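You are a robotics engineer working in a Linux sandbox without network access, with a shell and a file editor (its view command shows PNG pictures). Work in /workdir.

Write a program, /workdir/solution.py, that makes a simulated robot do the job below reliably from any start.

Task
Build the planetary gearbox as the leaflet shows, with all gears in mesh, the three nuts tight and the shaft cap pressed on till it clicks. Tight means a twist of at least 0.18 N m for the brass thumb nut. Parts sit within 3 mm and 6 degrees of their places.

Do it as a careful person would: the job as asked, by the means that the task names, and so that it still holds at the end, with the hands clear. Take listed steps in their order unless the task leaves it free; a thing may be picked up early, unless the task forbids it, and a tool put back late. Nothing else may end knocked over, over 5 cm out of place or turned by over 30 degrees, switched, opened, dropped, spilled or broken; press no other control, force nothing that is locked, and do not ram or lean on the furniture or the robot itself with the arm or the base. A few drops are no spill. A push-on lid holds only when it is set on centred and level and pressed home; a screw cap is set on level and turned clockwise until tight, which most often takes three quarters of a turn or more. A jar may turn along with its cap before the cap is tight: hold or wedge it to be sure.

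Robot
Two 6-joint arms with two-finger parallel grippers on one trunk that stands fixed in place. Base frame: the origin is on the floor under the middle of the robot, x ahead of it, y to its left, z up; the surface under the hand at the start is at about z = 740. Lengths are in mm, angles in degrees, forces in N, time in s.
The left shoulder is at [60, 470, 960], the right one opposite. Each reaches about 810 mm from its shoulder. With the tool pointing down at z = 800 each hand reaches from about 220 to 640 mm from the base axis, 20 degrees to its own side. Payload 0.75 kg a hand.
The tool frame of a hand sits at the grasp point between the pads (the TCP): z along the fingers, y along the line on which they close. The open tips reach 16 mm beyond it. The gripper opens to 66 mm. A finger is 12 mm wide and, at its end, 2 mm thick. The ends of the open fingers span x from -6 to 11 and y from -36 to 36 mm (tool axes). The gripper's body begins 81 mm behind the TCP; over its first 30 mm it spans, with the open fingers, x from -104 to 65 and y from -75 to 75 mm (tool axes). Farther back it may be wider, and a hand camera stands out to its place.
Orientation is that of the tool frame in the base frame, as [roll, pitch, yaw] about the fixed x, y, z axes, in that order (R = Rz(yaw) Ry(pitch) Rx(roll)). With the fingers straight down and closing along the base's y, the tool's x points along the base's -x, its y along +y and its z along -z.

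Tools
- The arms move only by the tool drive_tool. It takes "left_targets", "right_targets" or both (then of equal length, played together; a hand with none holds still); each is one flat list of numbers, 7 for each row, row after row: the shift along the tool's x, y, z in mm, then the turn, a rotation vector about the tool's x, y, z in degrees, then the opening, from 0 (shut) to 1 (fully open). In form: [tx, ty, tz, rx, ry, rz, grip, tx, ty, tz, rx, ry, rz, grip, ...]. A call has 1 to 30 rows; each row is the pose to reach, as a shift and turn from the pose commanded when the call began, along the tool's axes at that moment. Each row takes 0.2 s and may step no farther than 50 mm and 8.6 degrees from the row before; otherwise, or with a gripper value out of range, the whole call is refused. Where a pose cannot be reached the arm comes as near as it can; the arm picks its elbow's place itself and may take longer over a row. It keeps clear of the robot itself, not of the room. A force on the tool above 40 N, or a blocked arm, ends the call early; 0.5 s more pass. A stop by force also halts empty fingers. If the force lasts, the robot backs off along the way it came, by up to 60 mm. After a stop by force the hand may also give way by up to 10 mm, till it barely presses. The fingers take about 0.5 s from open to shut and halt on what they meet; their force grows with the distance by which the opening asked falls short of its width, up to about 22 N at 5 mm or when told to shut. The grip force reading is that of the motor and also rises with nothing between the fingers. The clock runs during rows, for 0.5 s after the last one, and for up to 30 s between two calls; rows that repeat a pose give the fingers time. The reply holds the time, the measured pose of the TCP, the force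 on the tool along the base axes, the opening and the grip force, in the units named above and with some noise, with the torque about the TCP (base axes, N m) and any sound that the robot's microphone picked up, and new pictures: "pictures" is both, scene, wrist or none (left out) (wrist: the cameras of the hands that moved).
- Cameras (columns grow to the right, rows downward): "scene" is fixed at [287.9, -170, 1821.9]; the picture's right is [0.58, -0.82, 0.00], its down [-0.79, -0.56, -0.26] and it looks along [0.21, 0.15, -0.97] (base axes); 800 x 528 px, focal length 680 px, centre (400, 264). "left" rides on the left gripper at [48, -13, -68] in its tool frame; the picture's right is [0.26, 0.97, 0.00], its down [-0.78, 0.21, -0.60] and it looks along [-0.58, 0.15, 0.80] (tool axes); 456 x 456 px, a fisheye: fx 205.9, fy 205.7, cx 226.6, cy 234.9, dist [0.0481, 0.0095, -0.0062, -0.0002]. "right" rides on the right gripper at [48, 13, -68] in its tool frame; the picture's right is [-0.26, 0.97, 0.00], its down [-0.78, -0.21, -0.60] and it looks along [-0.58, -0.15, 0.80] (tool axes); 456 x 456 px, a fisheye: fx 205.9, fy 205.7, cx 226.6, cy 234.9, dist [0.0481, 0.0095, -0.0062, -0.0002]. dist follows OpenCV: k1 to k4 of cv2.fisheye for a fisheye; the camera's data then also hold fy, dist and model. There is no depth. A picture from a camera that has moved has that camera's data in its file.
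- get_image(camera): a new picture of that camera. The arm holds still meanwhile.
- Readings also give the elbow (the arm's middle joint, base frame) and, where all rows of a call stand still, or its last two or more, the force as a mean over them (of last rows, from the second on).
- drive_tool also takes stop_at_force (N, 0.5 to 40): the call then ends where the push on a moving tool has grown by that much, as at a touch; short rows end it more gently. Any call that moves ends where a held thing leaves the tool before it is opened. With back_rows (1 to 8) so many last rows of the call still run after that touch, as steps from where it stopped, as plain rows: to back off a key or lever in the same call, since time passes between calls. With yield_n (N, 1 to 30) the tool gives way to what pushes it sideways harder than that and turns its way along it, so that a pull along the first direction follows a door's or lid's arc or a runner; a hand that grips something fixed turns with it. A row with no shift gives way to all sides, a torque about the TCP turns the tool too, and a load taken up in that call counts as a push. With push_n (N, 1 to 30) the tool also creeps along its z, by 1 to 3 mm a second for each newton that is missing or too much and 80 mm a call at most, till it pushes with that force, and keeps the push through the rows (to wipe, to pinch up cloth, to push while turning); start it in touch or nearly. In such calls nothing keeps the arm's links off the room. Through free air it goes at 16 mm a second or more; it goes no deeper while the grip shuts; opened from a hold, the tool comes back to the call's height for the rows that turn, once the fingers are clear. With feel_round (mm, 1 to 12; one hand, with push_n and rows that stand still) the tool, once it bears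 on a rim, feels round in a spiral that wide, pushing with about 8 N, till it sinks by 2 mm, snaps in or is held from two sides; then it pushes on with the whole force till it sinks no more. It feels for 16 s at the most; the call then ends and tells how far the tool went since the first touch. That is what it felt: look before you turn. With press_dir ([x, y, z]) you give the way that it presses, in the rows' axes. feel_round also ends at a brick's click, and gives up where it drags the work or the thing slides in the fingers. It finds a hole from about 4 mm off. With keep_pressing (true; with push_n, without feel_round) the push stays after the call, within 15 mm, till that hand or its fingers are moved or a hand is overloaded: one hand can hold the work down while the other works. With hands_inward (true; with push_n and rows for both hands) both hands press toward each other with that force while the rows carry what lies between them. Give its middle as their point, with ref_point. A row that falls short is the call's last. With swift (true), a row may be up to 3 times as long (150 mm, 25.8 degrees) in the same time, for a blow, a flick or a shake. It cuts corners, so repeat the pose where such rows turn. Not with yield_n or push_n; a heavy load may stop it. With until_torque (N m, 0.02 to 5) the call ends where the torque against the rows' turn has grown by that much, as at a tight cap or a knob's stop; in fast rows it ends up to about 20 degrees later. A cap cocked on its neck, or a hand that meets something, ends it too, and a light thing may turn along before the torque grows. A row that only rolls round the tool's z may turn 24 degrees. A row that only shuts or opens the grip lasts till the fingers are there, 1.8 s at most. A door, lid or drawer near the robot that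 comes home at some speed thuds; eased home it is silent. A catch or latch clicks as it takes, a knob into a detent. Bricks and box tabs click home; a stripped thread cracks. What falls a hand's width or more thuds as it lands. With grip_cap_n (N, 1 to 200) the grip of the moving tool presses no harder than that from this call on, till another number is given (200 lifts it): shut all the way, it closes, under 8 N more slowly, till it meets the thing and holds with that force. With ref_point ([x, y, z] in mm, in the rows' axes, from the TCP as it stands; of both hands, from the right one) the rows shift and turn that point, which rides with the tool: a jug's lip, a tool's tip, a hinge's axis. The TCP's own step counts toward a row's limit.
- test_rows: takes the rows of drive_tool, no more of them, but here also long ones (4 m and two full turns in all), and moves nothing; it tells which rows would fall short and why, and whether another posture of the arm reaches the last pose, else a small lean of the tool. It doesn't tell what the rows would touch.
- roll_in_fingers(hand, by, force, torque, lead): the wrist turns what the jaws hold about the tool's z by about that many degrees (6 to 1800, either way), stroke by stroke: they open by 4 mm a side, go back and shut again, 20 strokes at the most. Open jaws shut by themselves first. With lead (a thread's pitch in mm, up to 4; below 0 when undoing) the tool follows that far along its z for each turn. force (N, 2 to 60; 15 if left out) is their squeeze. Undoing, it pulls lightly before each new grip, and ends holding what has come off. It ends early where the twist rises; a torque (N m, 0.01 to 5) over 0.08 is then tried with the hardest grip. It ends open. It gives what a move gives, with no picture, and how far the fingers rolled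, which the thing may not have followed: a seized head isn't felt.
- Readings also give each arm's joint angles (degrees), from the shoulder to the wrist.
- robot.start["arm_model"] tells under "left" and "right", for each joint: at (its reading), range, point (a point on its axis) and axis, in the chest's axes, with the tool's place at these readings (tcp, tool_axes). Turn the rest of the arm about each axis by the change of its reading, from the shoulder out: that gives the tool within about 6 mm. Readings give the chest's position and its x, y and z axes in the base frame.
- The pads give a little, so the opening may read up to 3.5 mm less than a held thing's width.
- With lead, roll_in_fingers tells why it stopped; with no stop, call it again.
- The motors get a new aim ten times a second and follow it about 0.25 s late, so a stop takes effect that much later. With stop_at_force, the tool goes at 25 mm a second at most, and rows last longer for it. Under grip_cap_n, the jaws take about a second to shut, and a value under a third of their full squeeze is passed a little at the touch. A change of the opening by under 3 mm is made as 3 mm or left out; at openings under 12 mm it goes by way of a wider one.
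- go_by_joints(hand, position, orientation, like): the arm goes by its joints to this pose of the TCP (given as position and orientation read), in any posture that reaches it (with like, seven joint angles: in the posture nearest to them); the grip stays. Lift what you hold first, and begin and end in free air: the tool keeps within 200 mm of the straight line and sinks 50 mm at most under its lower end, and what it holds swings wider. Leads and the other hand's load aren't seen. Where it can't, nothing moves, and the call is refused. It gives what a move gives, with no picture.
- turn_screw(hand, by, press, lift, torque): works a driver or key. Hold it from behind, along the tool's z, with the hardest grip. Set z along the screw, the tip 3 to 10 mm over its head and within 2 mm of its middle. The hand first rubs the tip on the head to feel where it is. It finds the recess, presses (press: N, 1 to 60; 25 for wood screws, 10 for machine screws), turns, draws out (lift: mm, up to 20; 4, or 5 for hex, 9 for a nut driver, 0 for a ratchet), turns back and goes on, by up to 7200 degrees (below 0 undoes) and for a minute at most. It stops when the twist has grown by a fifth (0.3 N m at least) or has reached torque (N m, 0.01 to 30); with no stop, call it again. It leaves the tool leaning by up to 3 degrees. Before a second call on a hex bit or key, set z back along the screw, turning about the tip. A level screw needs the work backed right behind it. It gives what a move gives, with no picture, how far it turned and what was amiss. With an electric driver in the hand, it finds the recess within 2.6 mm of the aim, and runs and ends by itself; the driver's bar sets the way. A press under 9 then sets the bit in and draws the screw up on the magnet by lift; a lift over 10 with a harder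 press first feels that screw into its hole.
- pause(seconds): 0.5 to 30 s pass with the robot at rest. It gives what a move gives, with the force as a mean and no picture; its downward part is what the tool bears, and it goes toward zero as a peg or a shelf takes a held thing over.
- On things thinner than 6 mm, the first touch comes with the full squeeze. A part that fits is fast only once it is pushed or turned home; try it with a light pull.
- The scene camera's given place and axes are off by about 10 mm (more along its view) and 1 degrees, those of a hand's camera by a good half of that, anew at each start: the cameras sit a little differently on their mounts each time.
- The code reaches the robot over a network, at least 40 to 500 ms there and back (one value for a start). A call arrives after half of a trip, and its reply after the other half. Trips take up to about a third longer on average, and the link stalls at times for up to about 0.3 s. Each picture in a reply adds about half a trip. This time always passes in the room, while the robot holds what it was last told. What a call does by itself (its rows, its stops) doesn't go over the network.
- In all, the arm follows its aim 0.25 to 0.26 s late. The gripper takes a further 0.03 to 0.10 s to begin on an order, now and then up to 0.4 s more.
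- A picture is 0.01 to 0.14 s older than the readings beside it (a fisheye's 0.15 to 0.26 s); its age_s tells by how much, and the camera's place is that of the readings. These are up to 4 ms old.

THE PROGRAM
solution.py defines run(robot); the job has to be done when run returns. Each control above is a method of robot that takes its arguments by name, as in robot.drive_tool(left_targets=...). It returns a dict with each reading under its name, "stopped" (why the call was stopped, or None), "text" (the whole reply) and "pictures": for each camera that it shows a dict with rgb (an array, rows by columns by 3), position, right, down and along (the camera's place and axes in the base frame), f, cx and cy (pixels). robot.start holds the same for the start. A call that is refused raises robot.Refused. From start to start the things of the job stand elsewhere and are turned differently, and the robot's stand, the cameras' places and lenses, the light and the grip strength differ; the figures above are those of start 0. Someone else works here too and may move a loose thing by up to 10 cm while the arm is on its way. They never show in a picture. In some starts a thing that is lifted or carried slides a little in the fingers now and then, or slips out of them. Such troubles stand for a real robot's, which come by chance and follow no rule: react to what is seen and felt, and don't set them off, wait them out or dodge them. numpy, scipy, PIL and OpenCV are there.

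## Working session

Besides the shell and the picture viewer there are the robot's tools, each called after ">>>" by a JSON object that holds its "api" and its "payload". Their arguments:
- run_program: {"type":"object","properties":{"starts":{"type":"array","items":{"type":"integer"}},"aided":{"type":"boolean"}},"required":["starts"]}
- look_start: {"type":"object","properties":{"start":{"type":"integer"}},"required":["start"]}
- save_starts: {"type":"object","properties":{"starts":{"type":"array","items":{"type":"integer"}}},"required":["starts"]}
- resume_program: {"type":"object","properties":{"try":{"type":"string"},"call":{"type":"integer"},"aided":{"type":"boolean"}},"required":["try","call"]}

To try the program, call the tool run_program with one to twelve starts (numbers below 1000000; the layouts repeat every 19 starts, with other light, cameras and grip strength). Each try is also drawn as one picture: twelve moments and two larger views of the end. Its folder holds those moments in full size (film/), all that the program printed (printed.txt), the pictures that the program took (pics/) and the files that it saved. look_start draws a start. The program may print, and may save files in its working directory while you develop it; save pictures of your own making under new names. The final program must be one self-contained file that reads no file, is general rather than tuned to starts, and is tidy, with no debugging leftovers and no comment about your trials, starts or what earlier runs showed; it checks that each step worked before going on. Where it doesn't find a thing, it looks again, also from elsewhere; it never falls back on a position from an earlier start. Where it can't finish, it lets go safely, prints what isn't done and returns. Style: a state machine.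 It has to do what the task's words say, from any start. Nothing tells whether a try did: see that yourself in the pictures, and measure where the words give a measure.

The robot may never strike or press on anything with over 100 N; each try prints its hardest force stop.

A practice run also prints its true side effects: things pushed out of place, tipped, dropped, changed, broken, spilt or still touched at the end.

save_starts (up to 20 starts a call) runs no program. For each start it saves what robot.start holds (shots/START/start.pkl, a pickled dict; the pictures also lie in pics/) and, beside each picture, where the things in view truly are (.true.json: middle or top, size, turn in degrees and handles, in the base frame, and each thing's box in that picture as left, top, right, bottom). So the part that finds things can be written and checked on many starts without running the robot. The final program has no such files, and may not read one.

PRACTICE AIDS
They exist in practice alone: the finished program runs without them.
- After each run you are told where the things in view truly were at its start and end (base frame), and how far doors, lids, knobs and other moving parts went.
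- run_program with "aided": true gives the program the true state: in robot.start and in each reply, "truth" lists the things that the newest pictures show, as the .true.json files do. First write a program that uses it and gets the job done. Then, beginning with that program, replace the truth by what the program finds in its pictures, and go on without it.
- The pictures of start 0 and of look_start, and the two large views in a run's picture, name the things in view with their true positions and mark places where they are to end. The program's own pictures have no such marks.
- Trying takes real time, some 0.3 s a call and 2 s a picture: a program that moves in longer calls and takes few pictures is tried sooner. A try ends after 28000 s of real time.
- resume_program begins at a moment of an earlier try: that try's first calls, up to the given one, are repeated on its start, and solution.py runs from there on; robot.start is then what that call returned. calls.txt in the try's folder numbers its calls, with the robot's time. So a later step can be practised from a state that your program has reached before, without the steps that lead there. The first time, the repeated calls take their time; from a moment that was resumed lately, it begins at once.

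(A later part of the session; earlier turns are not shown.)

```bash
cd /workdir; cat src/d_arm.py src/h_skills.py
```

```text
# --------------------------------------------------------------------------------------
# One arm: its true geometry, its moves and its camera
# --------------------------------------------------------------------------------------
FULL_GAP = 66.0
STILL = np.array([0.015, 0.03, 0.03, 0.08, 0.05, 0.15])
STIFFNESS = np.array([1.4, 4.3, 2.8, 0.45, 1.7, 0.15])
CROSSING_LEVEL, CROSSING_ROOM = 28.0, 13.0
BODY_FRONT, BODY_TOP = 200.0, 890.0
GRIPPER_CORNERS = np.array([(0, -75, -90, 1), (0, 75, -90, 1), (-104, 0, -96, 1), (0, 0, 0, 1)]).T
NO_LOAD = np.zeros((0, 3))
NO_DRUMS = np.zeros((0, 4))


class Trouble(Exception):
    """A move was stopped, or something is not as the step needs it."""


@functools.lru_cache(None)
def gripper_points(gap):
    """Points on the fingers, then on the underside of the gripper's body, in the tool frame."""
    sections = np.array([(-2, 8, 0, 2, 16), (-22, 18, 5, 25, -36), (-27, 28, 6, 31, -50), (-34, 28, 8, 30, -72)], float)
    depths = np.r_[16:-36:-3.5, -36:-73:-6]
    points = []
    for low, high, inner, outer, z in zip(*(np.interp(-depths, -sections[:, 4], column) for column in sections.T)):
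        for x, y in ((low, inner), (low, (inner + outer) / 2), (low, outer), ((low + high) / 2, outer), (high, inner), (high, outer)):
            points += [(x, y + gap / 2, z), (x, -y - gap / 2, z)]
    body = [(x, y, z) for x, z in ((-104, -96), (-92, -90), (-78, -84), (-60, -81), (-45, -81), (-96, -112), (-86, -128))
            for y in (-22, -11, 0, 11, 22)]
    body += [(x, y, -81) for x in (-30, 10) for y in range(-75, 76, 10)] + [(65, y, -81) for y in (-30, -15, 0, 15, 30)]
    return np.array(points, float), np.array(body, float)


def clearance(points, drums):
    """How near the points come to drums (x, y, top, radius) that stand on the table."""
    low, high = points.min(0), points.max(0)
    near = (drums[:, 2] > low[2] - 40) & (np.maximum(low[:2] - drums[:, :2], drums[:, :2] - high[:2]).max(1) < drums[:, 3] + 40)
    if not near.any():
        return 40.0
    drums = drums[near]
    aside = np.hypot(points[:, :1] - drums[:, 0], points[:, 1:2] - drums[:, 1]) - drums[:, 3]
    above = points[:, 2:] - drums[:, 2]
    return float(np.where((aside > 0) & (above > 0), np.hypot(aside, above), np.maximum(aside, above)).min())


def camera_pose(picture):
    axes = np.array([picture["right"], picture["down"], picture["along"]]).T
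    return pose(picture["position"], Rotation.from_matrix(axes).as_matrix())


def shoulder_load(joints):
    """The arm's weight on its shoulder joint, in units of the upper arm's."""
    return np.sin(np.radians(joints[1] + 11)) + 0.85 * np.sin(np.radians(joints[1] + joints[2])) + 0.1


def play_at(joints):
    """How far friction keeps each joint behind its aim."""
    return np.array([0.22, 0.13 + 0.38 * abs(shoulder_load(joints)), 0.55, 0.13, 0.12, 0.26])


def command_for(aim):
    """The pose to command, so that the arm sags to this aim of its joints."""
    return forward(aim - (0, 0.8 * shoulder_load(aim), 0.6, 0, 0.15, 0))


def row_count(first, second):
    """How many rows it takes from one set of joint angles to another."""
    step = twist_between(forward(first), forward(second))
    return max(length(step[:3]) / 8.0, length(step[3:]) / 47.0, abs(second - first).max() / 14.0)


def still_owed(owed, sent, sunk):
    """How far an arm has been sent down without sinking; below 0 while its play is not used up."""
    return max(owed + sent - sunk, 0.0 if sunk > 1.2 else -np.inf)


def ahead_of(tool):
    """The level direction in which the fingers point."""
    return unit(tool[:3, 2] * (1, 1, 0))


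class Hand:
    """Poses are true ones in the frame of the work; joints are as they are read.

    A joint lags behind its aim by its play. slack is the reading less the aim.
    """

    def __init__(self, robot, side):
        self.robot, self.side = robot, side
        self.sign = 1 if side == "left" else -1
        self.given_shoulder = pose((60.0, 470.0 * self.sign, 960.0))
        self.shoulder, self.offsets = self.given_shoulder, np.zeros(6)
        self.slack, self.opening = np.zeros(6), FULL_GAP
        self.reply = self.joints = self.partner = self.fingers = None
        self.read(robot.start)
        picture = robot.start["pictures"][side]
        self.lens = Lens(picture)
        self.given_mount = self.mount = inverse(self.tool) @ camera_pose(picture)
        self.sightings, self.heard = [], ""

    def read(self, reply):
        self.reply = reply
        axes = Rotation.from_euler("xyz", reply[self.side + "_orientation"], degrees=True).as_matrix()
        self.joints = backward(inverse(self.given_shoulder) @ pose(reply[self.side + "_position"], axes))

    @property
    def aim(self):
        return self.joints - self.slack

    @property
    def tool(self):
        return self.tool_at(self.joints)

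    @property
    def gap(self):
        return self.reply[self.side + "_finger_gap"]

    @property
    def lift(self):
        """The upward force on the tool."""
        return self.reply[self.side + "_force"][2]

    @property
    def twist(self):
        """The torque on the tool about the upright."""
        return self.reply[self.side + "_ft_torque"][2]

    @property
    def idle(self):
        """How far the aim can be lowered before the shoulder follows."""
        return max(0.0, -(self.slack + play_at(self.joints))[1] * jacobian(self.joints)[5, 1] - 2)

    @property
    def side_of_wrist(self):
        return np.sign(self.joints[5])

    def tool_at(self, joints):
        return self.shoulder @ forward(joints + self.offsets)

    def joints_for(self, tool):
        joints = backward(inverse(self.shoulder) @ tool) - self.offsets
        joints[..., 5] = wrap(joints[..., 5])
        return joints

    def strain(self, tools):
        """How ill these poses of the tool suit the arm; infinite where it cannot take them."""
        joints = self.joints_for(tools)
        corners = self.given_shoulder @ inverse(self.shoulder) @ tools @ GRIPPER_CORNERS
        off_body = np.maximum(corners[..., 0, :] - BODY_FRONT, corners[..., 2, :] - BODY_TOP).min(-1)
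        room = np.minimum(joint_room(joints), off_body / 2)
        strain = (np.maximum(55 - joints[..., 2], 0) / 16) ** 2 + (np.maximum(28 - joints[..., 4], 0) / 8) ** 2
        strain += (np.maximum(12 - room, 0) / 4.5) ** 2 + (np.maximum(abs(joints[..., 3]) - 50, 0) / 30) ** 2
        strain += (np.maximum(125 - abs(joints[..., 5]), 0) / 60) ** 2
        return np.where(room > 1.5, strain, np.inf)

    def bearing_to(self, place):
        """The heading from the shoulder to a place."""
        return heading(np.asarray(place)[:2] - self.shoulder[:2, 3])

    def from_robot(self, place):
        """A place of the robot's base frame in the frame of the work."""
        return apply(self.shoulder @ inverse(self.given_shoulder), place)

    def within_reach(self, tool, bend=24.0, dip=70.0):
        """The pose, drawn toward the shoulder till the elbow is bent and the upper arm clear of its stop."""
        inward = -toward(self.bearing_to(tool[:3, 3]))
        for _ in range(150):
            joints = self.joints_for(tool)
            if joints[1] < dip and joints[2] > bend:
                break
            tool = shifted(tool, 3 * inward)
        return tool

    def view_pose(self, place, height, swing=20.0, lean=35.0):
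        """A pose above the place with the camera looking down on it, or as near as the arm gets."""
        axes = tool_axes(self.bearing_to(place) - self.sign * swing, lean)
        return self.within_reach(pose((place[0], place[1], height), axes), 28, 63)

    def park_pose(self):
        place = self.from_robot((390, 450 * self.sign, 1020))
        return self.view_pose(place, place[2], lean=25)

    # ----- pictures and calibration

    def shot(self, reply=None):
        picture = (reply or self.robot.get_image(camera=self.side))["pictures"][self.side]
        joints = backward(inverse(self.given_shoulder) @ camera_pose(picture) @ inverse(self.given_mount))
        return self.locate(Shot(picture["rgb"], self.lens, joints, self.gap))

    def locate(self, shot):
        shot.locate(self.tool_at(shot.joints) @ self.mount, self.mount)
        return shot

    def learn(self, shot, fit):
        """Refit shoulder, joint offsets and camera mount to all sightings of the base; return the worst miss."""
        spread = np.linalg.inv(fit.information + 1e-4 * np.eye(6)) + np.diag(np.square([0.1] * 3 + [0.4] * 3))
        self.sightings.append((shot.joints, inverse(shot.camera) @ fit.frame, np.linalg.cholesky(np.linalg.inv(spread)).T))
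        finger_weight = np.linalg.cholesky(self.fingers.information + np.diag([2.0] * 3 + [0.01] * 3)).T

        def model(change):
            return (nudged(self.shoulder, change[:6]), self.offsets + np.r_[0, change[6:11]],
                    nudged(self.mount, change[11:]))

        def misses(change):
            shoulder, offsets, mount = model(change)
            seen = [weight @ own_twist(shoulder @ forward(joints + offsets) @ mount @ base, np.eye(4))
                    for joints, base, weight in self.sightings]
            return np.concatenate([miss / np.sqrt(1 + length(miss) / 6) for miss in seen]
                                  + [shoulder[2, :2] / 0.005, [(shoulder[2, 3] + DISC_LEVEL - 960) / 12], offsets / 2.5,
                                     finger_weight @ twist_between(np.eye(4), self.fingers.frame @ inverse(mount))])
        for _ in range(3):
            now = misses(np.zeros(17))
            slopes = np.array([(misses(0.01 * step) - now) / 0.01 for step in np.eye(17)]).T
            self.shoulder, self.offsets, self.mount = model(-np.linalg.solve(slopes.T @ slopes + 1e-4 * np.eye(17),
                                                                             slopes.T @ now))
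        return max(length((self.tool_at(joints) @ self.mount @ base)[:2, 3]) for joints, base, _ in self.sightings)

    # ----- moves

    def send(self, aims, look=False, **options):
        """Drive through these aims of the joints. With look, return a picture from the last one."""
        steps = [self.aim]
        rest = 2 if row_count(self.aim, aims[-1]) < 0.5 else 4
        for aim in list(aims) + [aims[-1]] * rest * look:
            count = row_count(steps[-1], aim) / (3 if options.get("swift") else 1)
            steps += list(np.linspace(steps[-1], aim, int(count) + 2)[1:])
        for first in range(0, len(steps) - 1, 30):
            start, chunk = inverse(command_for(steps[first])), steps[first + 1:first + 31]
            moves = [start @ command_for(aim) for aim in chunk]
            rows = [float(value) for move in moves for value in (*move[:3, 3], *turn_of(move), self.opening / FULL_GAP)]
            if look and first + 31 >= len(steps):
                options["pictures"] = "wrist"
            reply = self.robot.drive_tool(**{self.side + "_targets": rows}, **options)
            for hand, aim in ((self, chunk[-1]), (self.partner, self.partner.aim)):
                hand.read(reply)
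                hand.slack = np.zeros(6) if reply["stopped"] else wrap(hand.joints - aim)
            if "out of reach" in reply["text"]:
                self.slack = np.clip(self.slack, -play_at(self.joints), play_at(self.joints))
            self.heard += " ".join(line for line in reply["text"].split("\n") if line.startswith("heard"))
            if reply["stopped"]:
                raise Trouble(reply["stopped"].split(";")[0])
        return self.shot(self.reply) if look else None

    def move(self, *tools, pace=25.0, look=False):
        """Go through these poses of the tool in free air, with the play of the joints taken up beforehand."""
        path = [self.joints] + [np.clip(self.joints_for(tool), JOINT_LOW, JOINT_HIGH) for tool in tools]
        aims, lead = [], -self.slack
        for here, goal in zip(path, path[1:]):
            lead = np.where(abs(goal - here) > STILL, np.sign(goal - here) * play_at(goal), lead)
            count = max(row_count(here, goal) * 1.1, length(forward(goal)[:3, 3] - forward(here)[:3, 3]) / pace)
            aims += list(np.linspace(here, goal, int(count) + 2)[1:] + lead)
        shot = self.send(aims, look)
        moved, play = self.joints - path[0], play_at(self.joints)
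        nearby = np.where(abs(moved) > 0.6 * play, -np.sign(moved) * play, self.slack)
        self.slack = np.clip(np.where(abs(np.diff(path, axis=0)).sum(0) > 1.5, (self.slack - lead) / 2, nearby), -play, play)
        return shot

    def face_ahead(self):
        """Swing an arm that points outward round to the front, folded, since things may stand beside the worktop."""
        if self.sign * self.joints[0] > 15:
            self.send([np.array([waist, -50, 135, 0, 95, self.joints[5]]) for waist in (self.joints[0], 0)])
            self.slack = np.clip(self.slack, -play_at(self.joints), play_at(self.joints))

    def lifted(self, tool, rise):
        return self.within_reach(raised(tool, rise), 19, 72) if rise else tool

    def is_clear(self, tool, drums, load, slack=0.0):
        placed = apply(tool, np.vstack([*gripper_points(round(self.opening)), load]))
        return placed[:, 2].min() > CROSSING_LEVEL - slack and clearance(placed, drums) > CROSSING_ROOM - slack

    def rise_to_clear(self, tool, drums, load=NO_LOAD):
        """By how much the gripper and its load must be lifted from this pose to be well clear of all drums."""
        return next((rise for rise in range(0, 200, 6) if self.is_clear(self.lifted(tool, rise), drums, load)), 200)

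    def travel(self, goal, drums, load=NO_LOAD, look=False):
        """Rise till the gripper and its load clear all drums, cross over and come down to the goal."""
        tools = self.tool, goal
        rises = [self.rise_to_clear(tool, drums, load) for tool in tools]
        for _ in range(40):
            ends = np.clip(self.joints_for(np.array([self.lifted(*end) for end in zip(tools, rises)])), JOINT_LOW, JOINT_HIGH)
            if all(self.is_clear(self.tool_at(joints), drums, load, 3) for joints in np.linspace(*ends, 2 * int(row_count(*ends)) + 3)):
                break
            rises[int(tools[1][2, 3] + rises[1] < tools[0][2, 3] + rises[0])] += 12
        up, down = ([self.lifted(tool, rise * share) for share in (0, 1 / 3, 2 / 3, 1)] if rise else [tool]
                    for tool, rise in zip(tools, rises))
        return self.move(*up[1:], *down[::-1], pace=40, look=look)

    def peek(self, tool, drums, load=NO_LOAD):
        """A picture from this pose, or from as far above it as is safe."""
        return self.travel(self.lifted(tool, self.rise_to_clear(tool, drums, load)), drums, load, look=True)

    def sweep(self, tools, opening, look=False, **options):
        """Set the fingers, then swing through these poses, of which the first is about the present one."""
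        joints = self.joints_for(np.array(tools))
        self.opening = opening
        steps = np.diff(joints, axis=0)
        aims = joints[1:] + 1.1 * play_at(joints.mean(0)) * np.tanh(50 * steps / abs(steps).max(1, keepdims=True))
        return self.send([self.aim, *aims], look, swift=True, **options)

    def steered(self, point, shift, roll=0.0):
        """An aim that shifts a point of the tool: down by the arm, sideways by the wrist, which has little play."""
        axes = self.tool[:3, :3]
        sway = np.radians(np.cross(axes.T, axes @ (point + (0, 0, WRIST_TO_TCP))))
        tilt = np.linalg.solve(sway[:2, :2].T, shift[:2] - roll * sway[2, :2])
        spin = np.r_[tilt, roll]
        aim = forward(self.aim) @ pose(-WRIST_TO_TCP * UP) @ pose(axes=turn(spin)) @ pose(WRIST_TO_TCP * UP)
        return backward(raised(aim, shift[2] - spin @ sway[:, 2]))

    def glide(self, point, shift, roll=0.0):
        """One small step of a point of the tool."""
        self.send([self.steered(point, shift, roll)])

    def jiggle(self, point, shift, radius, roll, phase):
        """Such a step, with a small circle round its end and a roll to and fro."""
        self.send([self.steered(point, shift + radius * toward(phase + angle), roll * np.sin(np.radians(angle)))
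                   for angle in np.arange(60.0, 361.0, 60.0)] + [self.steered(point, shift)])

    def settle(self, point, spot, beyond=0.0):
        """Let a point of the tool down to the spot, and up to so far beyond it till it bears; return how far above the spot it is."""
        owed = -self.idle
        for _ in range(30):
            miss = spot - apply(self.tool, point)
            near = beyond and miss[2] > -2.5
            if miss[2] > beyond - 0.8 or owed > (3 if near else 9):
                break
            down = float(np.clip(-0.55 * miss[2], 1.6, 5.0))
            self.glide(point, np.r_[0.6 * miss[:2] * (owed < 2), -down])
            above = (apply(self.tool, point) - spot)[2]
            owed = still_owed(owed, down, -miss[2] - above)
            if beyond and not near and above < 2.5:
                owed = min(owed, 1.0)
        return (apply(self.tool, point) - spot)[2]

    def press(self, point, force):
        """Bear straight down with a point of the tool that is in touch."""
        levers = np.degrees(jacobian(self.joints + self.offsets, point)[5]) / 1000
        lead = -force * levers / STIFFNESS
        goal = self.joints + lead + np.sign(lead) * play_at(self.joints) * (abs(lead) > 0.2)
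        self.send([(self.aim + goal) / 2, goal, goal])

    def relax(self):
        """Stop pressing."""
        self.send([self.joints - self.slack / 2, self.joints])

    def grip(self, opening, look=False):
        self.opening = float(np.clip(opening, 0, FULL_GAP))
        return self.send([self.aim], look)


# --------------------------------------------------------------------------------------
# Handwork: feeling a part into its seat, and running a nut down
# --------------------------------------------------------------------------------------
NUT_SEATED, NUT_TORQUE, THREAD_PITCH, RUN_UP = 57.4, 0.18, 1.0, 4.0


def feel_in(hand, foot, mouth, bottom, seat):
    """Ease the foot of a held part down through the mouth to the bottom, stirring it where it sticks.

    Return how far above the bottom the foot stays.
    """
    owed, stalls, waits, lowest = -hand.idle, 0, 5, np.inf
    log = []  # dev
    for _ in range(60):
        here = apply(hand.tool, foot)
        rise = here[2] - bottom[2]
        miss = (bottom + (mouth - bottom) * np.clip((rise - seat.rim + 8) / 5, 0, 1) - here)[:2]
        if rise < lowest - 1:
            lowest, stalls = rise, 0
        near, astray = rise < seat.rim + 1.2, length(miss) > 0.5
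        log.append('%.1f(%.1f %.1f)' % (rise, *miss))  # dev
        if rise <= seat.free or owed > 14 or stalls >= (2 if rise < seat.free + 1.5 else 7):
            break
        if rise > seat.rim + 2.8:
            down = float(np.clip((rise - seat.rim - 2) / 2, 1.3, 4))
            hand.glide(foot, np.r_[0.5 * miss, -down])
        elif rise > seat.rim + 0.3 and astray and waits:
            down, waits = 0.0, waits - 1
            hand.glide(foot, np.r_[0.5 * miss, 0], 0.6 * (-1) ** waits)
        elif owed < 2.8 or not near:
            down = 1.6 if rise > seat.rim - 2 else float(np.clip(rise - seat.free + 0.4, 1.3, 2.6))
            hand.glide(foot, np.r_[0.5 * astray * miss, -down])
        else:
            down, stalls = 0.8 * bool(stalls), stalls + 1
            hand.jiggle(foot, np.r_[0.8 * miss, -down if down else 1.0], min(0.8 + 0.35 * stalls, 2.5), seat.roll, 100.0 * stalls)
            log.append('J')  # dev
        sunk = here[2] - apply(hand.tool, foot)[2]
        owed = still_owed(owed, down, sunk)
        if not near and rise - sunk < seat.rim + 1.2:
            owed = min(owed, 1.0)
    if owed > 7.5:
        hand.relax()
    note('  lowered to %.1f owed %.1f:' % (rise, owed), *log[3:])  # dev
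    return apply(hand.tool, foot)[2] - bottom[2]


def touch(hand, tool, drums):
    """Bring the shut fingers down on what lies at the corner of this pose."""
    hand.opening = 3.0
    hand.travel(raised(tool, 30), drums)
    hand.move(raised(tool, 12), pace=12)
    above = hand.settle(CORNER, apply(tool, CORNER) + 2 * UP, 6.0)
    note('  touched', above, hand.lift)  # dev
    if abs(above) > 5:
        raise Trouble("the fingers do not rest where they should")


class Strokes:
    """Swings of a hand about a nut. The arm's errors at both ends of the swing are learned and made up for.

    The fingers shut only after a short run-up, since the joints jerk as their friction changes sides.
    """

    def __init__(self, hand, top, lean, first, last):
        self.hand, self.lean, self.first, self.last = hand, lean, first - RUN_UP, last
        self.top = self.seen = top
        self.lead_first, self.lead_last = np.zeros(3), np.zeros(3)

    @property
    def start(self):
        return nut_tool(self.seen, self.first, self.lean)

    def tools(self, count=5):
        return [nut_tool(self.top + lead, azimuth, self.lean) for lead, azimuth in
                zip(np.linspace(self.lead_first, self.lead_last, count), np.linspace(self.first, self.last, count))]

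    def error(self, azimuth):
        return apply(self.hand.tool, CORNER) - apply(nut_tool(self.top, azimuth, self.lean), CORNER)

    def swing_back(self, opening, gain, look=False):
        """Open and swing to the start, about the place where the nut was last seen."""
        self.top = self.seen
        tools = self.tools()
        behind = nut_tool(self.top + self.lead_first, self.first + RUN_UP, self.lean)
        shot = self.hand.sweep([*tools[:0:-1], behind, tools[0]], opening, look)
        self.lead_first = self.lead_first - gain * self.error(self.first)
        return shot

    def rehearse(self):
        """Swing with open fingers till both ends are met well; return whether they are."""
        self.top = self.seen
        for count in range(7):
            self.hand.sweep(self.tools(), STROKE_GAP + 2)
            at_end = self.error(self.last)
            self.lead_last = self.lead_last - 0.7 * at_end
            self.swing_back(STROKE_GAP + 2, 0.7)
            miss = max(length(self.error(self.first)), length(at_end))
            note('  dry', self.error(self.first), at_end, self.lead_first, self.lead_last)  # dev
            if count and miss < 1.6:
                break
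        return miss < 3.5

    def turn(self, rows=4, look=False, **options):
        """Grip, turn, open and swing back. Return the twist at the end of the turn and, with look, a picture."""
        at_start = self.error(self.first)  # dev
        self.hand.sweep(self.tools(rows + 1), 0.0, **options)
        twist, gap = self.hand.twist, self.hand.gap
        note('  stroke', at_start.round(1), self.error(self.last).round(1), gap, twist, self.hand.partner.lift, self.lead_first.round(1), self.lead_last.round(1))  # dev
        shot = self.swing_back(STROKE_GAP - 3, 0.3, look)
        if gap < 20:
            raise Trouble("the fingers missed the nut")
        return twist, shot
```

```bash
cd /workdir; cat src/g_work.py src/f_survey.py
```

```text
# --------------------------------------------------------------------------------------
# Calibration: each arm learns its true geometry from its own fingers and from the base
# --------------------------------------------------------------------------------------
CALIBRATION_VIEWS = ((40, 130, 20, 40), (150, 110, 15, 50), (30, 110, 55, 45), (110, 190, 60, 20), (60, 95, 15, 30), (0, 80, 25, 42))


def calibrate(hand, attempt):
    """Tie the hand to the frame of the base as it stands; raise Trouble if that fails."""
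    hand.shoulder, hand.offsets, hand.mount, hand.sightings = hand.given_shoulder, np.zeros(6), hand.given_mount, []
    shots = []
    for gap in (66, 33, 10):
        hand.opening = gap
        spot = np.array([470, hand.sign * (60 + 2.5 * gap), 0]) + 70 * min(attempt, 1) * toward(140.0 * attempt)
        shots.append(hand.move(hand.view_pose(spot, 960), pace=45, look=True))
    hand.fingers = fit_mount(shots, hand.given_mount)
    hand.mount, hand.opening = hand.fingers.frame, FULL_GAP
    found = [(fit, shot) for shot in shots for fit in [find_base(hand.locate(shot), DISC_LEVEL)] if fit]
    note(hand.side, 'mount', twist_between(hand.given_mount, hand.mount), hand.fingers.share, [(f.count, round(f.share, 2)) for f, _ in found])  # dev
    if not found or hand.fingers.share < 0.4:
        raise Trouble(f"the {hand.side} camera does not see the base and its own fingers")
    fit, shot = max(found, key=lambda pair: pair[0].count)
    to_work = inverse(pose(np.r_[fit.frame[:2, 3], DISC_LEVEL], about_z(yaw_of(fit.frame))))
    hand.shoulder, fit.frame = to_work @ hand.shoulder, to_work @ fit.frame
    miss = hand.learn(hand.locate(shot), fit)
    for back, height, swing, lean in CALIBRATION_VIEWS:
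        place = -back * toward(hand.bearing_to(ORIGIN) - hand.sign * swing)
        shot = hand.move(hand.view_pose(place, height, swing, lean), pace=45, look=True)
        fit = fit_shape([shot], BASE_SHAPE, np.eye(4), (3, 3, 3, 15, 15, 15), (14, 10, 7, 4, 2.5, 1.5, 1.5))
        if fit.share < 0.6:
            shot = hand.shot()
            fit = find_base(shot, 0.0)
        if fit:
            miss = hand.learn(shot, fit)
            note('   ', twist_between(np.eye(4), fit.frame), fit.share, fit.count, miss)  # dev
        if miss > 6:
            break
    note('offsets', hand.offsets, 'shoulder', twist_between(np.eye(4), hand.shoulder))  # dev
    if miss > 6 or len(hand.sightings) < 6:
        raise Trouble(f"the {hand.side} camera's views of the base do not agree")


# --------------------------------------------------------------------------------------
# What is known of the worktop: the base, the parts and the free places
# --------------------------------------------------------------------------------------
SURVEY_SPOTS = ((-40, 60), (-170, 60), (-170, 230), (-150, 400), (-30, 420), (-40, 240), (80, 400), (80, 230), (70, 70))


class Work:
    def __init__(self):
        self.base, self.parts = np.eye(4), []
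        self.middle = self.bare = None
        self.pegs = self.edges = self.decoys = NO_DRUMS
        self.spares = {}

    @property
    def grid(self):
        return level_grid(self.middle, 540, SEARCH_STEP)

    def drums(self, but=None):
        return np.vstack([placed_bulk(BASE_SHAPE, self.base)] + [part.drums for part in self.parts if part is not but])

    def solids(self, but=None):
        return placed_solids(BASE_SHAPE, self.base) + [solid for part in self.parts if part is not but
                                                       for solid in placed_solids(part.kind.shape, part.frame)]

    def seated(self, kind):
        return [part for part in self.parts if part.kind is kind and part.seat]

    def loose(self, kind):
        return [part for part in self.parts if part.kind is kind and not part.seat]

    def take_stock(self, shots):
        """Find all parts that are not yet seated, the pegs beside them and the bare patches."""
        self.parts, self.middle = [part for part in self.parts if part.seat], np.r_[self.base[:2, 3], BOARD]
        for kind in LOOKS:
            missing = sum(seat.kind is kind for seat in SEATS) - len(self.seated(kind))
            if missing:
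                known = np.vstack([self.drums(), self.decoys])
                found = sight(kind, shots, self.middle, 540, known, known)
                self.parts += [Part(kind, frame) for _, frame in found[:missing]]
                self.spares[kind] = found[missing:]
                note(kind.name, *['%.2f@%d,%d' % (score, *frame[:2, 3]) for score, frame in found[:missing + 1]])  # dev
        rough, self.edges = mosaic(shots, self.grid, roughness, 1.0), board_edges(shots, self.grid)
        self.bare = rough < max(0.66, 1.6 * np.median(rough[rough < 0.9]))
        room = room_on(self.grid, self.drums())
        pegs = self.grid[::2, ::2][((ndimage.distance_transform_edt(~self.bare) * SEARCH_STEP > 6.5) & (room > 7) & (room < 45))[::2, ::2]]
        self.pegs = np.c_[pegs[:, :2], np.tile((2.0, 2.0), (len(pegs), 1))]

    def look_for(self, part, shots, reach):
        """(score, rough frame) of what looks like a part round its last place and, once it has been carried, on the base."""
        kind, known, middle = part.kind, np.vstack([self.drums(part), self.decoys]), self.base[:3, 3]
        found = sight(kind, shots, np.r_[part.middle[:2], BOARD], reach, known, known)
        if part.carried and length((part.middle - middle)[:2]) < reach:
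            alike = [other.drums for other in self.parts if other is not part and other.kind in (kind, LOOKS_LIKE.get(kind))]
            for floor in {0.0, *(other.seat.top for other in self.seated(PLANET) + self.seated(COVER))}:
                found += [(score, frame) for score, frame in sight(kind, shots, middle + floor * UP, 90, known, np.vstack([self.decoys, *alike]))
                          if length((frame[:3, 3] - middle)[:2]) < DISC_RADIUS + 6]
        return sorted(found, key=lambda pair: -pair[0])

    def rests(self, part, hands):
        """Poses in which the part can be laid down on a bare patch, those that suit both arms first."""
        grid = self.grid
        room = np.float32(np.minimum(ndimage.distance_transform_edt(self.bare) * SEARCH_STEP + 3, room_on(grid, np.vstack([self.drums(part), self.edges]))))
        spots, spot_room = grid[::5, ::5].reshape(-1, 3), room[::5, ::5].ravel()
        spots[(abs(spots - self.edges[:, :3].mean(0)) > np.ptp(self.edges[:, :3], axis=0) / 2 + 15)[:, :2].any(1), 2] = TABLE
        reach = np.max([np.linalg.norm(spots - hand.shoulder[:3, 3], axis=1) for hand in hands], 0)
        merit = np.minimum(spot_room, 45) - np.maximum(reach, 640) / 3 - np.linalg.norm(spots - self.base[:3, 3], axis=1) / 8
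        merit[(spot_room < min(part.kind.radius, 20) + 8) | (reach > 900)] = -np.inf
        for _ in range(18):
            if np.isfinite(merit.max()):
                spot = spots[merit.argmax()]
                merit[np.linalg.norm(spots - spot, axis=1) < 45] = -np.inf
                for frames in resting_poses(part, spot):
                    drums = Part(part.kind, frames[0]).drums
                    if (sample(room, (drums[:, :2] - grid[0, 0, :2]) / SEARCH_STEP) > drums[:, 3] + 6).all():
                        yield frames

    def seat_frames(self, seat):
        """Where a part meets its seat as things stand now, and where it comes to rest; both at the height of rest."""
        rest = self.base @ pose(seat.place + seat.top * UP)
        pins = [part for part in self.parts if part.seat and part.kind in (DOWEL, SUN) and length(part.seat.place - seat.place) < 1]
        if seat.kind is PLANET:
            sun = self.seated(SUN)[0]
            rest = pose(rest[:3, 3], about_z(2 * heading(pins[0].place - sun.place) - yaw_of(sun.frame) + 190))
        elif seat.kind is RING:
            sides = np.array([heading(planet.place - rest[:3, 3]) for planet in self.seated(PLANET)])
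            phases = sides + (wrap(np.array([yaw_of(planet.frame) for planet in self.seated(PLANET)]) - sides, 20) + 10) / 3
            rest = pose(rest[:3, 3], about_z(np.angle(np.exp(54j * np.radians(phases)).sum(), deg=True) / 54))
        elif seat.kind is COVER:
            rest = spun(rest, 60)
        elif seat.kind is CRANK:
            rest = pose(rest[:3, 3], pins[0].frame[:3, :3])
        on_pin = pins and seat.kind not in (RING, COVER)
        return pose(np.r_[pins[0].place[:2], rest[2, 3]], rest[:3, :3]) if on_pin else rest, rest

    def sits_right(self, seat, frame):
        """Whether a part in this pose is seated; a nut has yet to be run down, and the cap to be pressed on."""
        kind, off = seat.kind, apply(inverse(self.seat_frames(seat)[1]), frame[:3, 3])
        low, high = (-7.5, 5.0) if kind is NUT else (-2.6, 4.0) if kind is CAP else (-2.6, 2.6)
        lean = 9 if kind.radius < 15 else 7 if kind is CRANK else 5
        return length(off[:2]) < 3.3 and low < off[2] < high and lean_of(frame) < lean and (kind is not CRANK or self.off_arm(frame) < 40)

    def turn_sun(self, teeth):
        """Turn the sun's frame on by whole teeth. Its x is taken to point at a flat of the hexagon."""
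        sun = self.seated(SUN)[0]
        sun.frame = spun(sun.frame, teeth * SUN.period)

    def goals(self, seat):
        """All poses in which a part may be let go at its seat."""
        frames = turned_goals(raised(self.seat_frames(seat)[1], seat.free + 2 * (seat.kind in (BEARING, PLANET))), seat.period)
        return frames[[self.off_arm(frame) < 33 for frame in frames]] if seat.kind is CRANK else frames

    def off_arm(self, frame):
        """The angle from a frame's x to the nearest arm of the cover. The crank droops unless it lies over one."""
        return abs(wrap(yaw_of(frame) - yaw_of(self.base) - 60, 120))

    def move_base(self, frame):
        for part in self.parts:
            if part.seat:
                part.frame = frame @ inverse(self.base) @ part.frame
        self.base = frame

    def fit_base(self, shot, but=None, reaches=(10, 7, 4, 2.5, 1.5, 1.5)):
        covers = [cover for cover in self.seated(COVER) if cover is not but]
        shape = base_shape(True, range(len(self.seated(DOWEL)), 3), not self.seated(SUN), not self.seated(RING), not covers)
        for cover in covers:
            shape.join(COVER.shape, inverse(self.base) @ cover.frame)
        level = pose(np.r_[self.base[:2, 3], 0], about_z(yaw_of(self.base)))
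        fit = fit_shape([shot], shape, self.base, (0.2, 0.2, 1, 3, 3, 0.4), reaches, self.solids(), expected=level)
        shot.marks[:] = [m for m in shot.marks if len(m[0].points) != len(shape.points)] + [(shape, fit.frame, self.solids())]  # dev
        return fit

    def anchor(self, shot, but=None, **options):
        """Refit the base, with all that sits on it, to a picture; return whether it was seen."""
        fit = self.fit_base(shot, but, **options)
        note('  base', twist_between(np.eye(4), fit.frame), fit.share, fit.count)  # dev
        if fit.share > 0.53 and fit.count > 40:
            self.move_base(fit.frame)
        return fit.share > 0.53 and fit.count > 40

    def align(self, shots, but):
        """Anchor the base to each picture in turn, and make their cameras agree on it; return whether it was seen."""
        seen = []
        for shot in shots:
            before = self.base
            if self.anchor(shot, but):
                for earlier in seen:
                    earlier.locate(self.base @ inverse(before) @ earlier.camera, earlier.mount)
                seen.append(shot)
        return bool(seen)

    def find_again(self, shot):
        """Like anchor, for a base that may have been shifted and turned."""
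        before, fits = self.base, []
        for place in (before[:3, 3], find_disc(shot, 0.0)):
            for angle in np.arange(-42, 43, 6.0) if place is not None else ():
                self.move_base(pose(np.r_[place[:2], 0], about_z(yaw_of(before) + angle)))
                fits.append(self.fit_base(shot))
        self.move_base(best_of(fits).frame)
        if self.anchor(shot):
            return True
        self.move_base(before)
        return False

    def follow(self, shots):
        """Refit the seated dowels and gears, which lean and turn a little in their seats."""
        for part in self.parts:
            if part.seat and part.kind in ((SUN,) if self.seated(COVER) else (DOWEL, SUN, PLANET)):
                others = self.solids(part)
                fit = best_of(fit_shape(shots, part.kind.shape, frame, (0.01, 0.01, 4, 1.5, 1.5, 0.01), others=others)
                              for frame in tooth_phases(part.kind, part.frame))
                note('  seated', part.kind.name, twist_between(part.frame, fit.frame)[2:5], fit.share, fit.count)  # dev
                if fit.share > 0.4 and fit.count > 15:
                    slip = yaw_of(part.frame) - yaw_of(fit.frame)
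                    part.frame = spun(fit.frame, slip - wrap(slip, part.kind.period or 1))
                shots[-1].marks.append((part.kind.shape, part.frame, others))  # dev


# --------------------------------------------------------------------------------------
# Finding loose parts by their colours, and measuring them by their edges
# --------------------------------------------------------------------------------------
class Look:
    """The inner and outer radius of a part's top face, and the run of tints that it takes on, with their spread."""

    def __init__(self, inner, outer, spread, *tints):
        self.inner, self.outer, self.spread = inner, outer, spread
        self.tints = np.float32(np.vstack([np.linspace(first, second, 5) for first, second in zip(tints, tints[1:])]))

    def likeness(self, tints):
        flat = tints.reshape(-1, 3).T
        apart = ((self.tints ** 2).sum(1)[:, None] - 2 * self.tints @ flat).min(0) + (flat ** 2).sum(0)
        return np.exp(-apart / self.spread ** 2).reshape(tints.shape[:-1])


LOOKS = {COVER: Look(9, 17, 0.13, (-0.11, 0.24, 0.01), (-0.11, 0.25, 0.14)),
         RING: Look(54, 63, 0.3, (0.65, 0.2, -0.2), (1.1, 0.2, -0.27)),
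         CRANK: Look(7, 13, 0.35, (-0.8, -0.42, 0.06), (-1.5, -0.52, -0.05)),
         SUN: Look(8, 17, 0.22, (0.05, -0.78, 0.03), (0.07, -1.25, 0.0)),
         PLANET: Look(6, 17, 0.3, (-0.6, 0.24, 0.06), (-1.35, 0.25, 0.0)),
         BEARING: Look(5.5, 10, 0.16, (-0.2, 0.47, -0.03), (-0.37, 0.72, -0.15)),
         CAP: Look(0, 8.0, 0.12, (0.27, -0.03, 0.02), (0.48, -0.55, -0.07), (0.48, -0.3, -0.2), (0.36, -0.2, -0.06)),
         NUT: Look(4.5, 12, 0.13, (0.1, -0.55, -0.08), (0.0, -0.35, 0.07), (-0.12, -0.12, 0.16), (-0.13, 0.22, 0.19)),
         DOWEL: Look(0, 3.5, 0.11, (-0.09, 0.21, -0.08), (-0.11, 0.26, 0.14))}
LOOKS_LIKE = {NUT: SUN, CAP: RING, DOWEL: BEARING}
WORKTOP = Look(0, 0, 0.17, (0.0, 0.0, -0.25), (0.0, 0.0, 0.0), (0.07, -0.05, 0.08), (0.0, 0.03, 0.12))
SEARCH_STEP = 2.0


def mean_in(image, inner, outer):
    """At each point of a search grid, the mean between two radii."""
    apart = np.linalg.norm(level_grid(ORIGIN, SEARCH_STEP * np.ceil(outer / SEARCH_STEP), SEARCH_STEP), axis=-1)
    kernel = np.float32((apart >= inner) & (apart <= outer))
    return cv2.filter2D(image, -1, kernel / kernel.sum(), borderType=cv2.BORDER_CONSTANT)


def room_on(grid, drums):
    """How far each point of a search grid is from the nearest drum."""
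    clear = np.ones(grid.shape[:2], np.uint8)
    for x, y, _, radius in drums:
        middle = np.round(((x, y) - grid[0, 0, :2]) / SEARCH_STEP)
        cv2.circle(clear, (int(middle[0]), int(middle[1])), round(radius / SEARCH_STEP), 0, -1)
    return SEARCH_STEP * np.minimum(cv2.distanceTransform(clear, cv2.DIST_L2, 5), 200)


def views_of(grid, shots):
    """For each picture that shows some of a level grid: the picture, that window of the grid, its pixels and their weights."""
    for shot in shots:
        window = tuple(slice(*np.searchsorted(line, (middle - 300, middle + 300)))
                       for line, middle in ((grid[:, 0, 1], shot.eye[1]), (grid[0, :, 0], shot.eye[0])))
        if grid[window].size:
            pixels = shot.pixels(grid[window])
            nearness = np.exp(-(np.linalg.norm(grid[window] - shot.eye, axis=-1) / 240) ** 3)
            yield shot, window, pixels, np.float32(nearness * (sample(shot.free, pixels) > 3))


def sight(kind, shots, middle, reach, known, taken):
    """(score, rough frame) of what looks like this kind of part on the floor round the middle, the best first.

    It should have bare worktop or known drums around it, and lie clear of the taken drums.
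    """
    look = LOOKS[kind]
    grid = level_grid(middle + kind.depth * UP, reach, SEARCH_STEP)
    total, weights = np.zeros(grid.shape[:2]), np.full(grid.shape[:2], 0.08)
    room, unknown = room_on(grid, taken), room_on(grid, known) > 0
    for shot, window, pixels, nearness in views_of(grid, shots):
        seen, tints = np.float32(nearness > 0), sample(shot.tint, pixels)
        likeness = look.likeness(tints)
        strange = np.maximum(1.5 * likeness, (1 - WORKTOP.likeness(tints)) * unknown[window])
        face, face_seen = (mean_in(image, look.inner, look.outer) for image in (likeness * seen, seen))
        around, around_seen = (mean_in(image, look.outer + 7, look.outer + 13) for image in (strange * seen, seen))
        score = face / (face_seen + 0.05) * np.clip(1 - around / (around_seen + 0.05), 0, 1)
        weight = face_seen ** 3 * cv2.dilate(nearness, np.ones((5, 5)))
        total[window] += weight * (score + cv2.dilate(score, np.ones((5, 5)))) / 2
        weights[window] += weight
    score = cv2.GaussianBlur(total / weights, (0, 0), 1.0)
    if kind is not RING:
        score *= (room > min(look.outer, 6)) * np.clip(room / (look.outer + 12), 0.6, 1)
    found = []
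    while len(found) < 8 and score.max() > 0.12:
        place = grid[np.unravel_index(score.argmax(), score.shape)]
        share, frame = rough_frame(kind, shots, place)
        found.append((score.max() * share, frame))
        score[np.linalg.norm(grid - place, axis=-1) < 2 * look.outer + 6] = 0
    return sorted(found, key=lambda pair: -pair[0])


def rough_frame(kind, shots, place):
    """A level frame at the place, turned so that the part's arms lie on its colour, and the share of them that does."""
    if kind.period < 60:
        return 1.0, pose(place)
    bulk = np.array(kind.shape.bulk)
    arms = bulk[(bulk[:, 2] == 0) & bulk[:, :2].any(1), :3]
    frames = [pose(place, about_z(angle)) for angle in np.arange(0.0, kind.period, 3.0)]
    points = np.array([apply(frame, arms) for frame in frames])
    weights = np.array([shot.sees(points) / length(shot.eye - place) ** 4 for shot in shots]) + 1e-16
    likeness = [LOOKS[kind].likeness(sample(shot.tint, shot.pixels(points))) for shot in shots]
    shares = ndimage.gaussian_filter1d(np.average(likeness, 0, weights).mean(1), 2.0, mode="wrap")
    return shares.max(), frames[shares.argmax()]


def mosaic(shots, grid, values, unseen):
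    """At each point of a search grid, the mean of values(picture, pixels) over the pictures that show it."""
    total, weights = np.full(grid.shape[:2], 0.05 * unseen), np.full(grid.shape[:2], 0.05)
    for shot, window, pixels, nearness in views_of(grid, shots):
        weight = cv2.erode(nearness, np.ones((5, 5))) ** 2
        total[window] += weight * values(shot, pixels)
        weights[window] += weight
    return total / weights


def roughness(shot, pixels):
    """How much a picture shows at these pixels of a search grid besides bare worktop."""
    soft = cv2.GaussianBlur(shot.tint, (0, 0), 0.9) * np.float32((2.0, 2.0, 3.3))
    lines = np.linalg.norm(soft - cv2.GaussianBlur(soft, (0, 0), 2.2), axis=-1) / 0.035
    return mean_in(np.clip(np.maximum(sample(lines, pixels), 2 - 3 * WORKTOP.likeness(sample(shot.tint, pixels))), 0, 2), 0, 5)


def board_edges(shots, grid):
    """Drums along the inside of the board's edges: the first long lines round the base where the tint changes."""
    redness = mosaic(shots, grid, lambda shot, pixels: sample(shot.tint, pixels) @ (1.0, -0.3, 0.0), 0.0)
    middle, ends = len(grid) // 2, []
    for image, reach in ((redness, 150), (redness.T, 60)):
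        steps = abs(ndimage.gaussian_filter1d(image[middle - reach:middle + reach], 1.2, axis=1, order=1))
        steps = np.quantile(steps, 0.2, axis=0)
        for side in (-1, 1):
            outward = steps[middle::side]
            ends.append(side * (SEARCH_STEP * np.argmax(outward > 0.45 * outward.max()) - 12))
    corners = grid[middle, middle] + [(ends[i], ends[j], 0) for i, j in ((0, 2), (1, 2), (1, 3), (0, 3), (0, 2))]
    middles = np.vstack([np.linspace(first, second, int(length(second - first) / 10) + 2) for first, second in zip(corners, corners[1:])])
    return np.c_[middles, np.full(len(middles), 15.0)]


def hex_turn(shot, top):
    """By how many teeth the flats of the sun's hexagon are turned from the x of its top's frame, in a picture from above."""
    flats = np.arange(0.0, 360.0, 60.0) + np.array([[0.0], [20.0], [40.0]])
    outline = toward(flats) + np.linspace(-0.5, 0.5, 7)[:, None, None, None] * toward(flats + 90)
    shifts = level_grid(ORIGIN, 2.1, 0.3).reshape(-1, 1, 1, 1, 3)
    inside, outside = (sample(shot.plane("yellow"), shot.pixels(apply(top, shifts + radius * outline))) for radius in (5.3, 6.5))
    return (inside - outside).mean((1, 3)).max(0).argmax()


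RESTING_TILTS = {SUN: (26,), PLANET: (16,), RING: (7,), BEARING: (18,), NUT: (18, 36), CAP: (28, 90)}


def best_fit(shots, kind, starts, others, tilt=5.0, reaches=(6, 4, 3, 2, 1.5)):
    """The fit from these starting poses that matches the most edges."""
    spread = (0.01, 0.01, 5, 4, 4, 4) if kind is DOWEL else (tilt, tilt, 5, 4, 4, 4)
    return best_of(fit_shape(shots, kind.shape, frame, spread, reaches, others) for frame in starts)


def tooth_phases(kind, frame):
    return [spun(frame, angle) for angle in (np.arange(3) * kind.period / 3 if 0 < kind.period < 60 else [0.0])]


def measure(kind, shots, rough, others):
    """A loose part's pose from close views, the last of them from above, however it is tilted."""
    ray = (shots[-1].eye - rough[:3, 3]) / (shots[-1].eye - rough[:3, 3])[2]
    fit = best_fit(shots, kind, [frame for rise in (-7, 0, 6) for frame in tooth_phases(kind, shifted(rough, rise * ray))], others)
    if fit.share < 0.8 and kind in RESTING_TILTS:
        starts = [frame for tilt in RESTING_TILTS[kind] for axis in toward(np.arange(0.0, 360.0, 60 if tilt < 30 else 30))
                  for rise in (-6, 1) for frame in tooth_phases(kind, pose(
                      rough[:3, 3] + (rise - kind.depth / 3) * ray, turn(tilt * axis) @ rough[:3, :3]) @ pose(kind.depth / 3 * UP))]
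        fit = best_of((fit, best_fit(shots, kind, starts, others)))
    if fit.share < 0.65:
        starts = [frame for shift in 3 * toward(np.arange(0.0, 360.0, 45.0)) for frame in tooth_phases(kind, shifted(fit.frame, shift))]
        fit = best_of((fit, best_fit(shots, kind, starts, others)))
    fit = best_fit(shots, kind, tooth_phases(kind, fit.frame), others, reaches=(3, 2, 1.5))
    level = fit_shape(shots, kind.shape, levelled(fit.frame), (0.01, 0.01, 5, 4, 4, 4), (3, 2, 1.5), others)
    return level if lean_of(fit.frame) < 140 / kind.radius and level.count > 0.8 * fit.count else fit
```

```bash
cd /workdir; ls runs | grep ^057; cat nt.sh; head -c 2500 runs/057_start44/calls.txt; echo; ./nt.sh 57 44 200 | head -60
```

```text
057_start44
057_start56
057_start57
057_start58
057_start60
057_start62
057_start64
057_start67
057_start68
057_start71
057_start73
057_start74
#!/bin/bash
# nt.sh RUN START [width]
grep -v -e ' base ' -e seated -e 'in hand' -e ' near ' -e ' level ' /workdir/runs/$(printf %03d $1)_start$2/notes.txt | cut -c1-${3:-300}
1 1.5 s drive_tool
2 2.9 s drive_tool
3 4.2 s drive_tool
4 5.7 s drive_tool
5 7.0 s drive_tool
6 8.0 s drive_tool
7 9.6 s drive_tool
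8 11.0 s drive_tool
9 12.4 s drive_tool
10 13.8 s drive_tool
11 15.2 s drive_tool
12 18.4 s drive_tool
13 25.1 s drive_tool
14 28.4 s drive_tool
15 33.4 s drive_tool
16 36.0 s drive_tool
17 37.9 s drive_tool
18 39.7 s drive_tool
19 43.3 s drive_tool
20 45.8 s drive_tool
21 48.9 s drive_tool
22 51.2 s drive_tool
23 54.0 s drive_tool
24 56.1 s drive_tool
25 60.6 s drive_tool
26 63.0 s drive_tool
27 64.9 s drive_tool
28 66.7 s drive_tool
29 70.2 s drive_tool
30 73.1 s drive_tool
31 76.4 s drive_tool
32 78.7 s drive_tool
33 81.5 s drive_tool
34 83.6 s drive_tool
35 87.3 s drive_tool
36 91.1 s drive_tool
37 93.3 s drive_tool
38 95.8 s drive_tool
39 98.2 s drive_tool
40 100.5 s drive_tool
41 102.9 s drive_tool
42 105.6 s drive_tool
43 108.0 s drive_tool
44 110.3 s drive_tool
45 113.5 s drive_tool
46 117.5 s drive_tool
47 119.8 s drive_tool
48 122.2 s drive_tool
49 124.7 s drive_tool
50 126.9 s drive_tool
51 129.4 s drive_tool
52 131.8 s drive_tool
53 134.3 s drive_tool
54 136.5 s drive_tool
55 150.1 s drive_tool
56 154.7 s drive_tool
57 156.5 s drive_tool
58 158.4 s drive_tool
59 160.6 s drive_tool
60 162.5 s drive_tool
61 163.5 s drive_tool
62 164.3 s drive_tool
63 165.0 s drive_tool
64 166.0 s drive_tool
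65 167.6 s drive_tool
66 168.8 s drive_tool
67 171.9 s drive_tool
68 173.4 s drive_tool
69 174.8 s drive_tool
70 175.8 s drive_tool
71 176.5 s drive_tool
72 177.3 s drive_tool
73 178.1 s drive_tool
74 178.9 s drive_tool
75 179.7 s drive_tool
76 181.7 s drive_tool
77 182.5 s drive_tool
78 184.5 s drive_tool
79 186.5 s drive_tool
80 188.5 s drive_tool
81 190.4 s drive_tool
82 192.4 s drive_tool
83 194.4 s drive_tool
84 196.4 s drive_tool
85 198.4 s drive_tool
86 200.4 s drive_tool
87 201.4 s drive_tool
88 202.6 s drive_tool
89 205.0 s drive_tool
90 206.8 s drive_tool
91 208.7 s drive_tool
92 216.0 s drive_tool
93 220.2 s drive_tool
94 223.7 s drive_tool
95 225.6 s drive_tool
96 227.5 s drive_tool
97 229.0 s drive_tool
98 230.8 s drive_tool
99 231.7 s drive_tool
100 232.5 s drive_tool
101 233.3 s drive_tool
102 234.1 s drive_tool
103 234.8 s drive_tool
104 235.8 s drive_tool
105 237.2 s drive_tool
106 238.4 s drive_tool
107 240.5 s drive_tool
108 242.0 s drive_tool
109 243.2 s drive_tool
110 244.1 s drive_tool
111 245.1 s drive_tool
112 245.8 s drive_tool
113 246.6 s drive_tool
114 247.4 s drive_tool
115 248.2 s drive_tool
116 249.0
   0 == calibrate 0 None t 0.0
   0 PRINT dowel: row 1 steps farther than a row can; nothing moved
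   0 !! row 1 steps farther than a row can; nothing moved
   0 == recover 0 None t 0.0
   2 == calibrate 0 None t 2.9
   3 PRINT dowel: stopped in row 4 (left hand): the force on the tool passed its limit at 40 N (the readings are from after the stop)
   3 !! stopped in row 4 (left hand): the force on the tool passed its limit at 40 N (the readings are from after the stop)
   3 == recover 0 None t 4.2
   5 == calibrate 0 None t 7.0
   6 PRINT dowel: stopped in row 3 (left hand): the force on the tool passed its limit at 40 N (the readings are from after the stop)
   6 !! stopped in row 3 (left hand): the force on the tool passed its limit at 40 N (the readings are from after the stop)
   6 == recover 0 None t 8.0
   8 == calibrate 0 None t 11.0
   9 PRINT dowel: stopped in row 5 (left hand): the force on the tool passed its limit at 43 N (the readings are from after the stop)
   9 !! stopped in row 5 (left hand): the force on the tool passed its limit at 43 N (the readings are from after the stop)
   9 == recover 0 None t 12.4
  11 == calibrate 0 None t 15.2
  18 left mount [-0.43  0.05  0.47 -1.49 -3.8  -1.02] 0.9 [(386, 0.73), (392, 0.75), (398, 0.76)]
  19     [0.48 0.19 0.12 0.68 1.92 1.8 ] 0.82 350 0.3
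  20     [ 0.82 -0.07  0.86 -0.01  8.29 -5.38] 0.77 401 0.73
  21     [ 0.43  0.39  0.04 -0.18  0.44  0.66] 0.8 320 0.75
  22     [ 0.34  0.47  0.04 -0.8   0.27  1.78] 0.75 394 0.83
  23     [ 0.1  -0.13  0.08 -0.43 -0.13  0.04] 0.77 368 0.87
  24     [-0.07 -0.03 -0.06  0.12  0.4  -0.42] 0.81 285 0.82
  24 offsets [ 0.   -0.04 -0.07 -1.64  0.1  -1.57] shoulder [  -0.08    0.05    0.58 -515.34  510.36  202.85]
  28 right mount [ -0.15   0.06  -0.06 -10.22  -6.39   3.8 ] 0.93 [(406, 0.78), (431, 0.83), (396, 0.81)]
  29     [-0.34  0.29  0.14 -1.22  0.68  1.78] 0.87 385 0.49
  30     [-0.37  0.45 -0.21 -1.71 -4.95 -5.09] 0.79 408 0.53
  31     [-0.13  0.2  -0.09  0.31  0.11  1.34] 0.74 310 0.77
  32     [-0.04  0.08  0.07 -0.27  0.04  0.39] 0.87 454 0.84
  33     [-0.05  0.    0.   -0.37 -0.03  0.06] 0.87 369 0.9
  34     [-0.12  0.3   0.07  0.02 -0.26  0.28] 0.84 310 0.95
  34 offsets [ 0.    0.41  0.2  -3.48 -0.39 -2.52] shoulder [  -0.06   -0.13    1.23 -513.35 -427.1   205.64]
  35 == survey 0 None t 87.3
  54 cover 0.35@96,-328 0.13@132,-270
  54 ring gear 0.50@176,366
  54 crank 0.48@110,-150 0.18@108,-186
  54 sun gear 0.55@114,200
  54 planet gear 0.72@-138,100 0.69@-84,310 0.58@-148,174
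  54 bearing 0.60@-16,270 0.59@-16,330 0.57@-16,210 0.56@-16,390
  54 cap 0.59@-86,-432
  54 nut 0.64@-90,-150 0.63@-90,-216 0.53@-136,-304 0.23@-162,-520
  54 dowel 0.55@-94,140 0.54@20,140 0.53@-38,140 0.27@350,-388
  54 == choose 0 right t 136.5
  54 == locate 0 right t 136.5
  58   sighted 0.53 [-96.  138.   21.5]
  58   measured [-95.5  139.52  19.44] lean 0.0 yaw 0.0 0.81 72
  58 == take 0 right t 158.4
  58   carry right 4.38  [36.  0. 34.] lean 41 width 8 [  54.   62.   52.  -12.   27. -155.] [  40.   59.   55.  -19.   28. -145.]
  63   beside 0.61
  64   gripped 0.61 6.5
  66 == hover 0 right t 168.8
  69 == insert 0 right t 174.8
  86   lowered to 1.3 owed 1.9: 11.7(1.3 0.6) 11.4(0.9 0.4) 10.7(-0.8 -0.1) 10.4(-0.9 -0.3) J 9.1(-0.1 -1.2) 9.1(-0.1 -1.1) J 9.4(-0.1 -0.6) J 9.2(0.0 -0.9) J 9.3(-0.0 -0.8) J 9.1(-0.1 -0.7) J 7.0(0.1
  88 == check 0 right t 202.6
  91   result [ 0.31  0.45 -0.87] lean 0.0 yaw -20.48 0.87 77
  91 == advance 0 right t 208.7
  91 == choose 1 right t 208.7
  91 == locate 1 right t 208.7
  96   sighted 0.62 [ 20.  140.   21.5]
```

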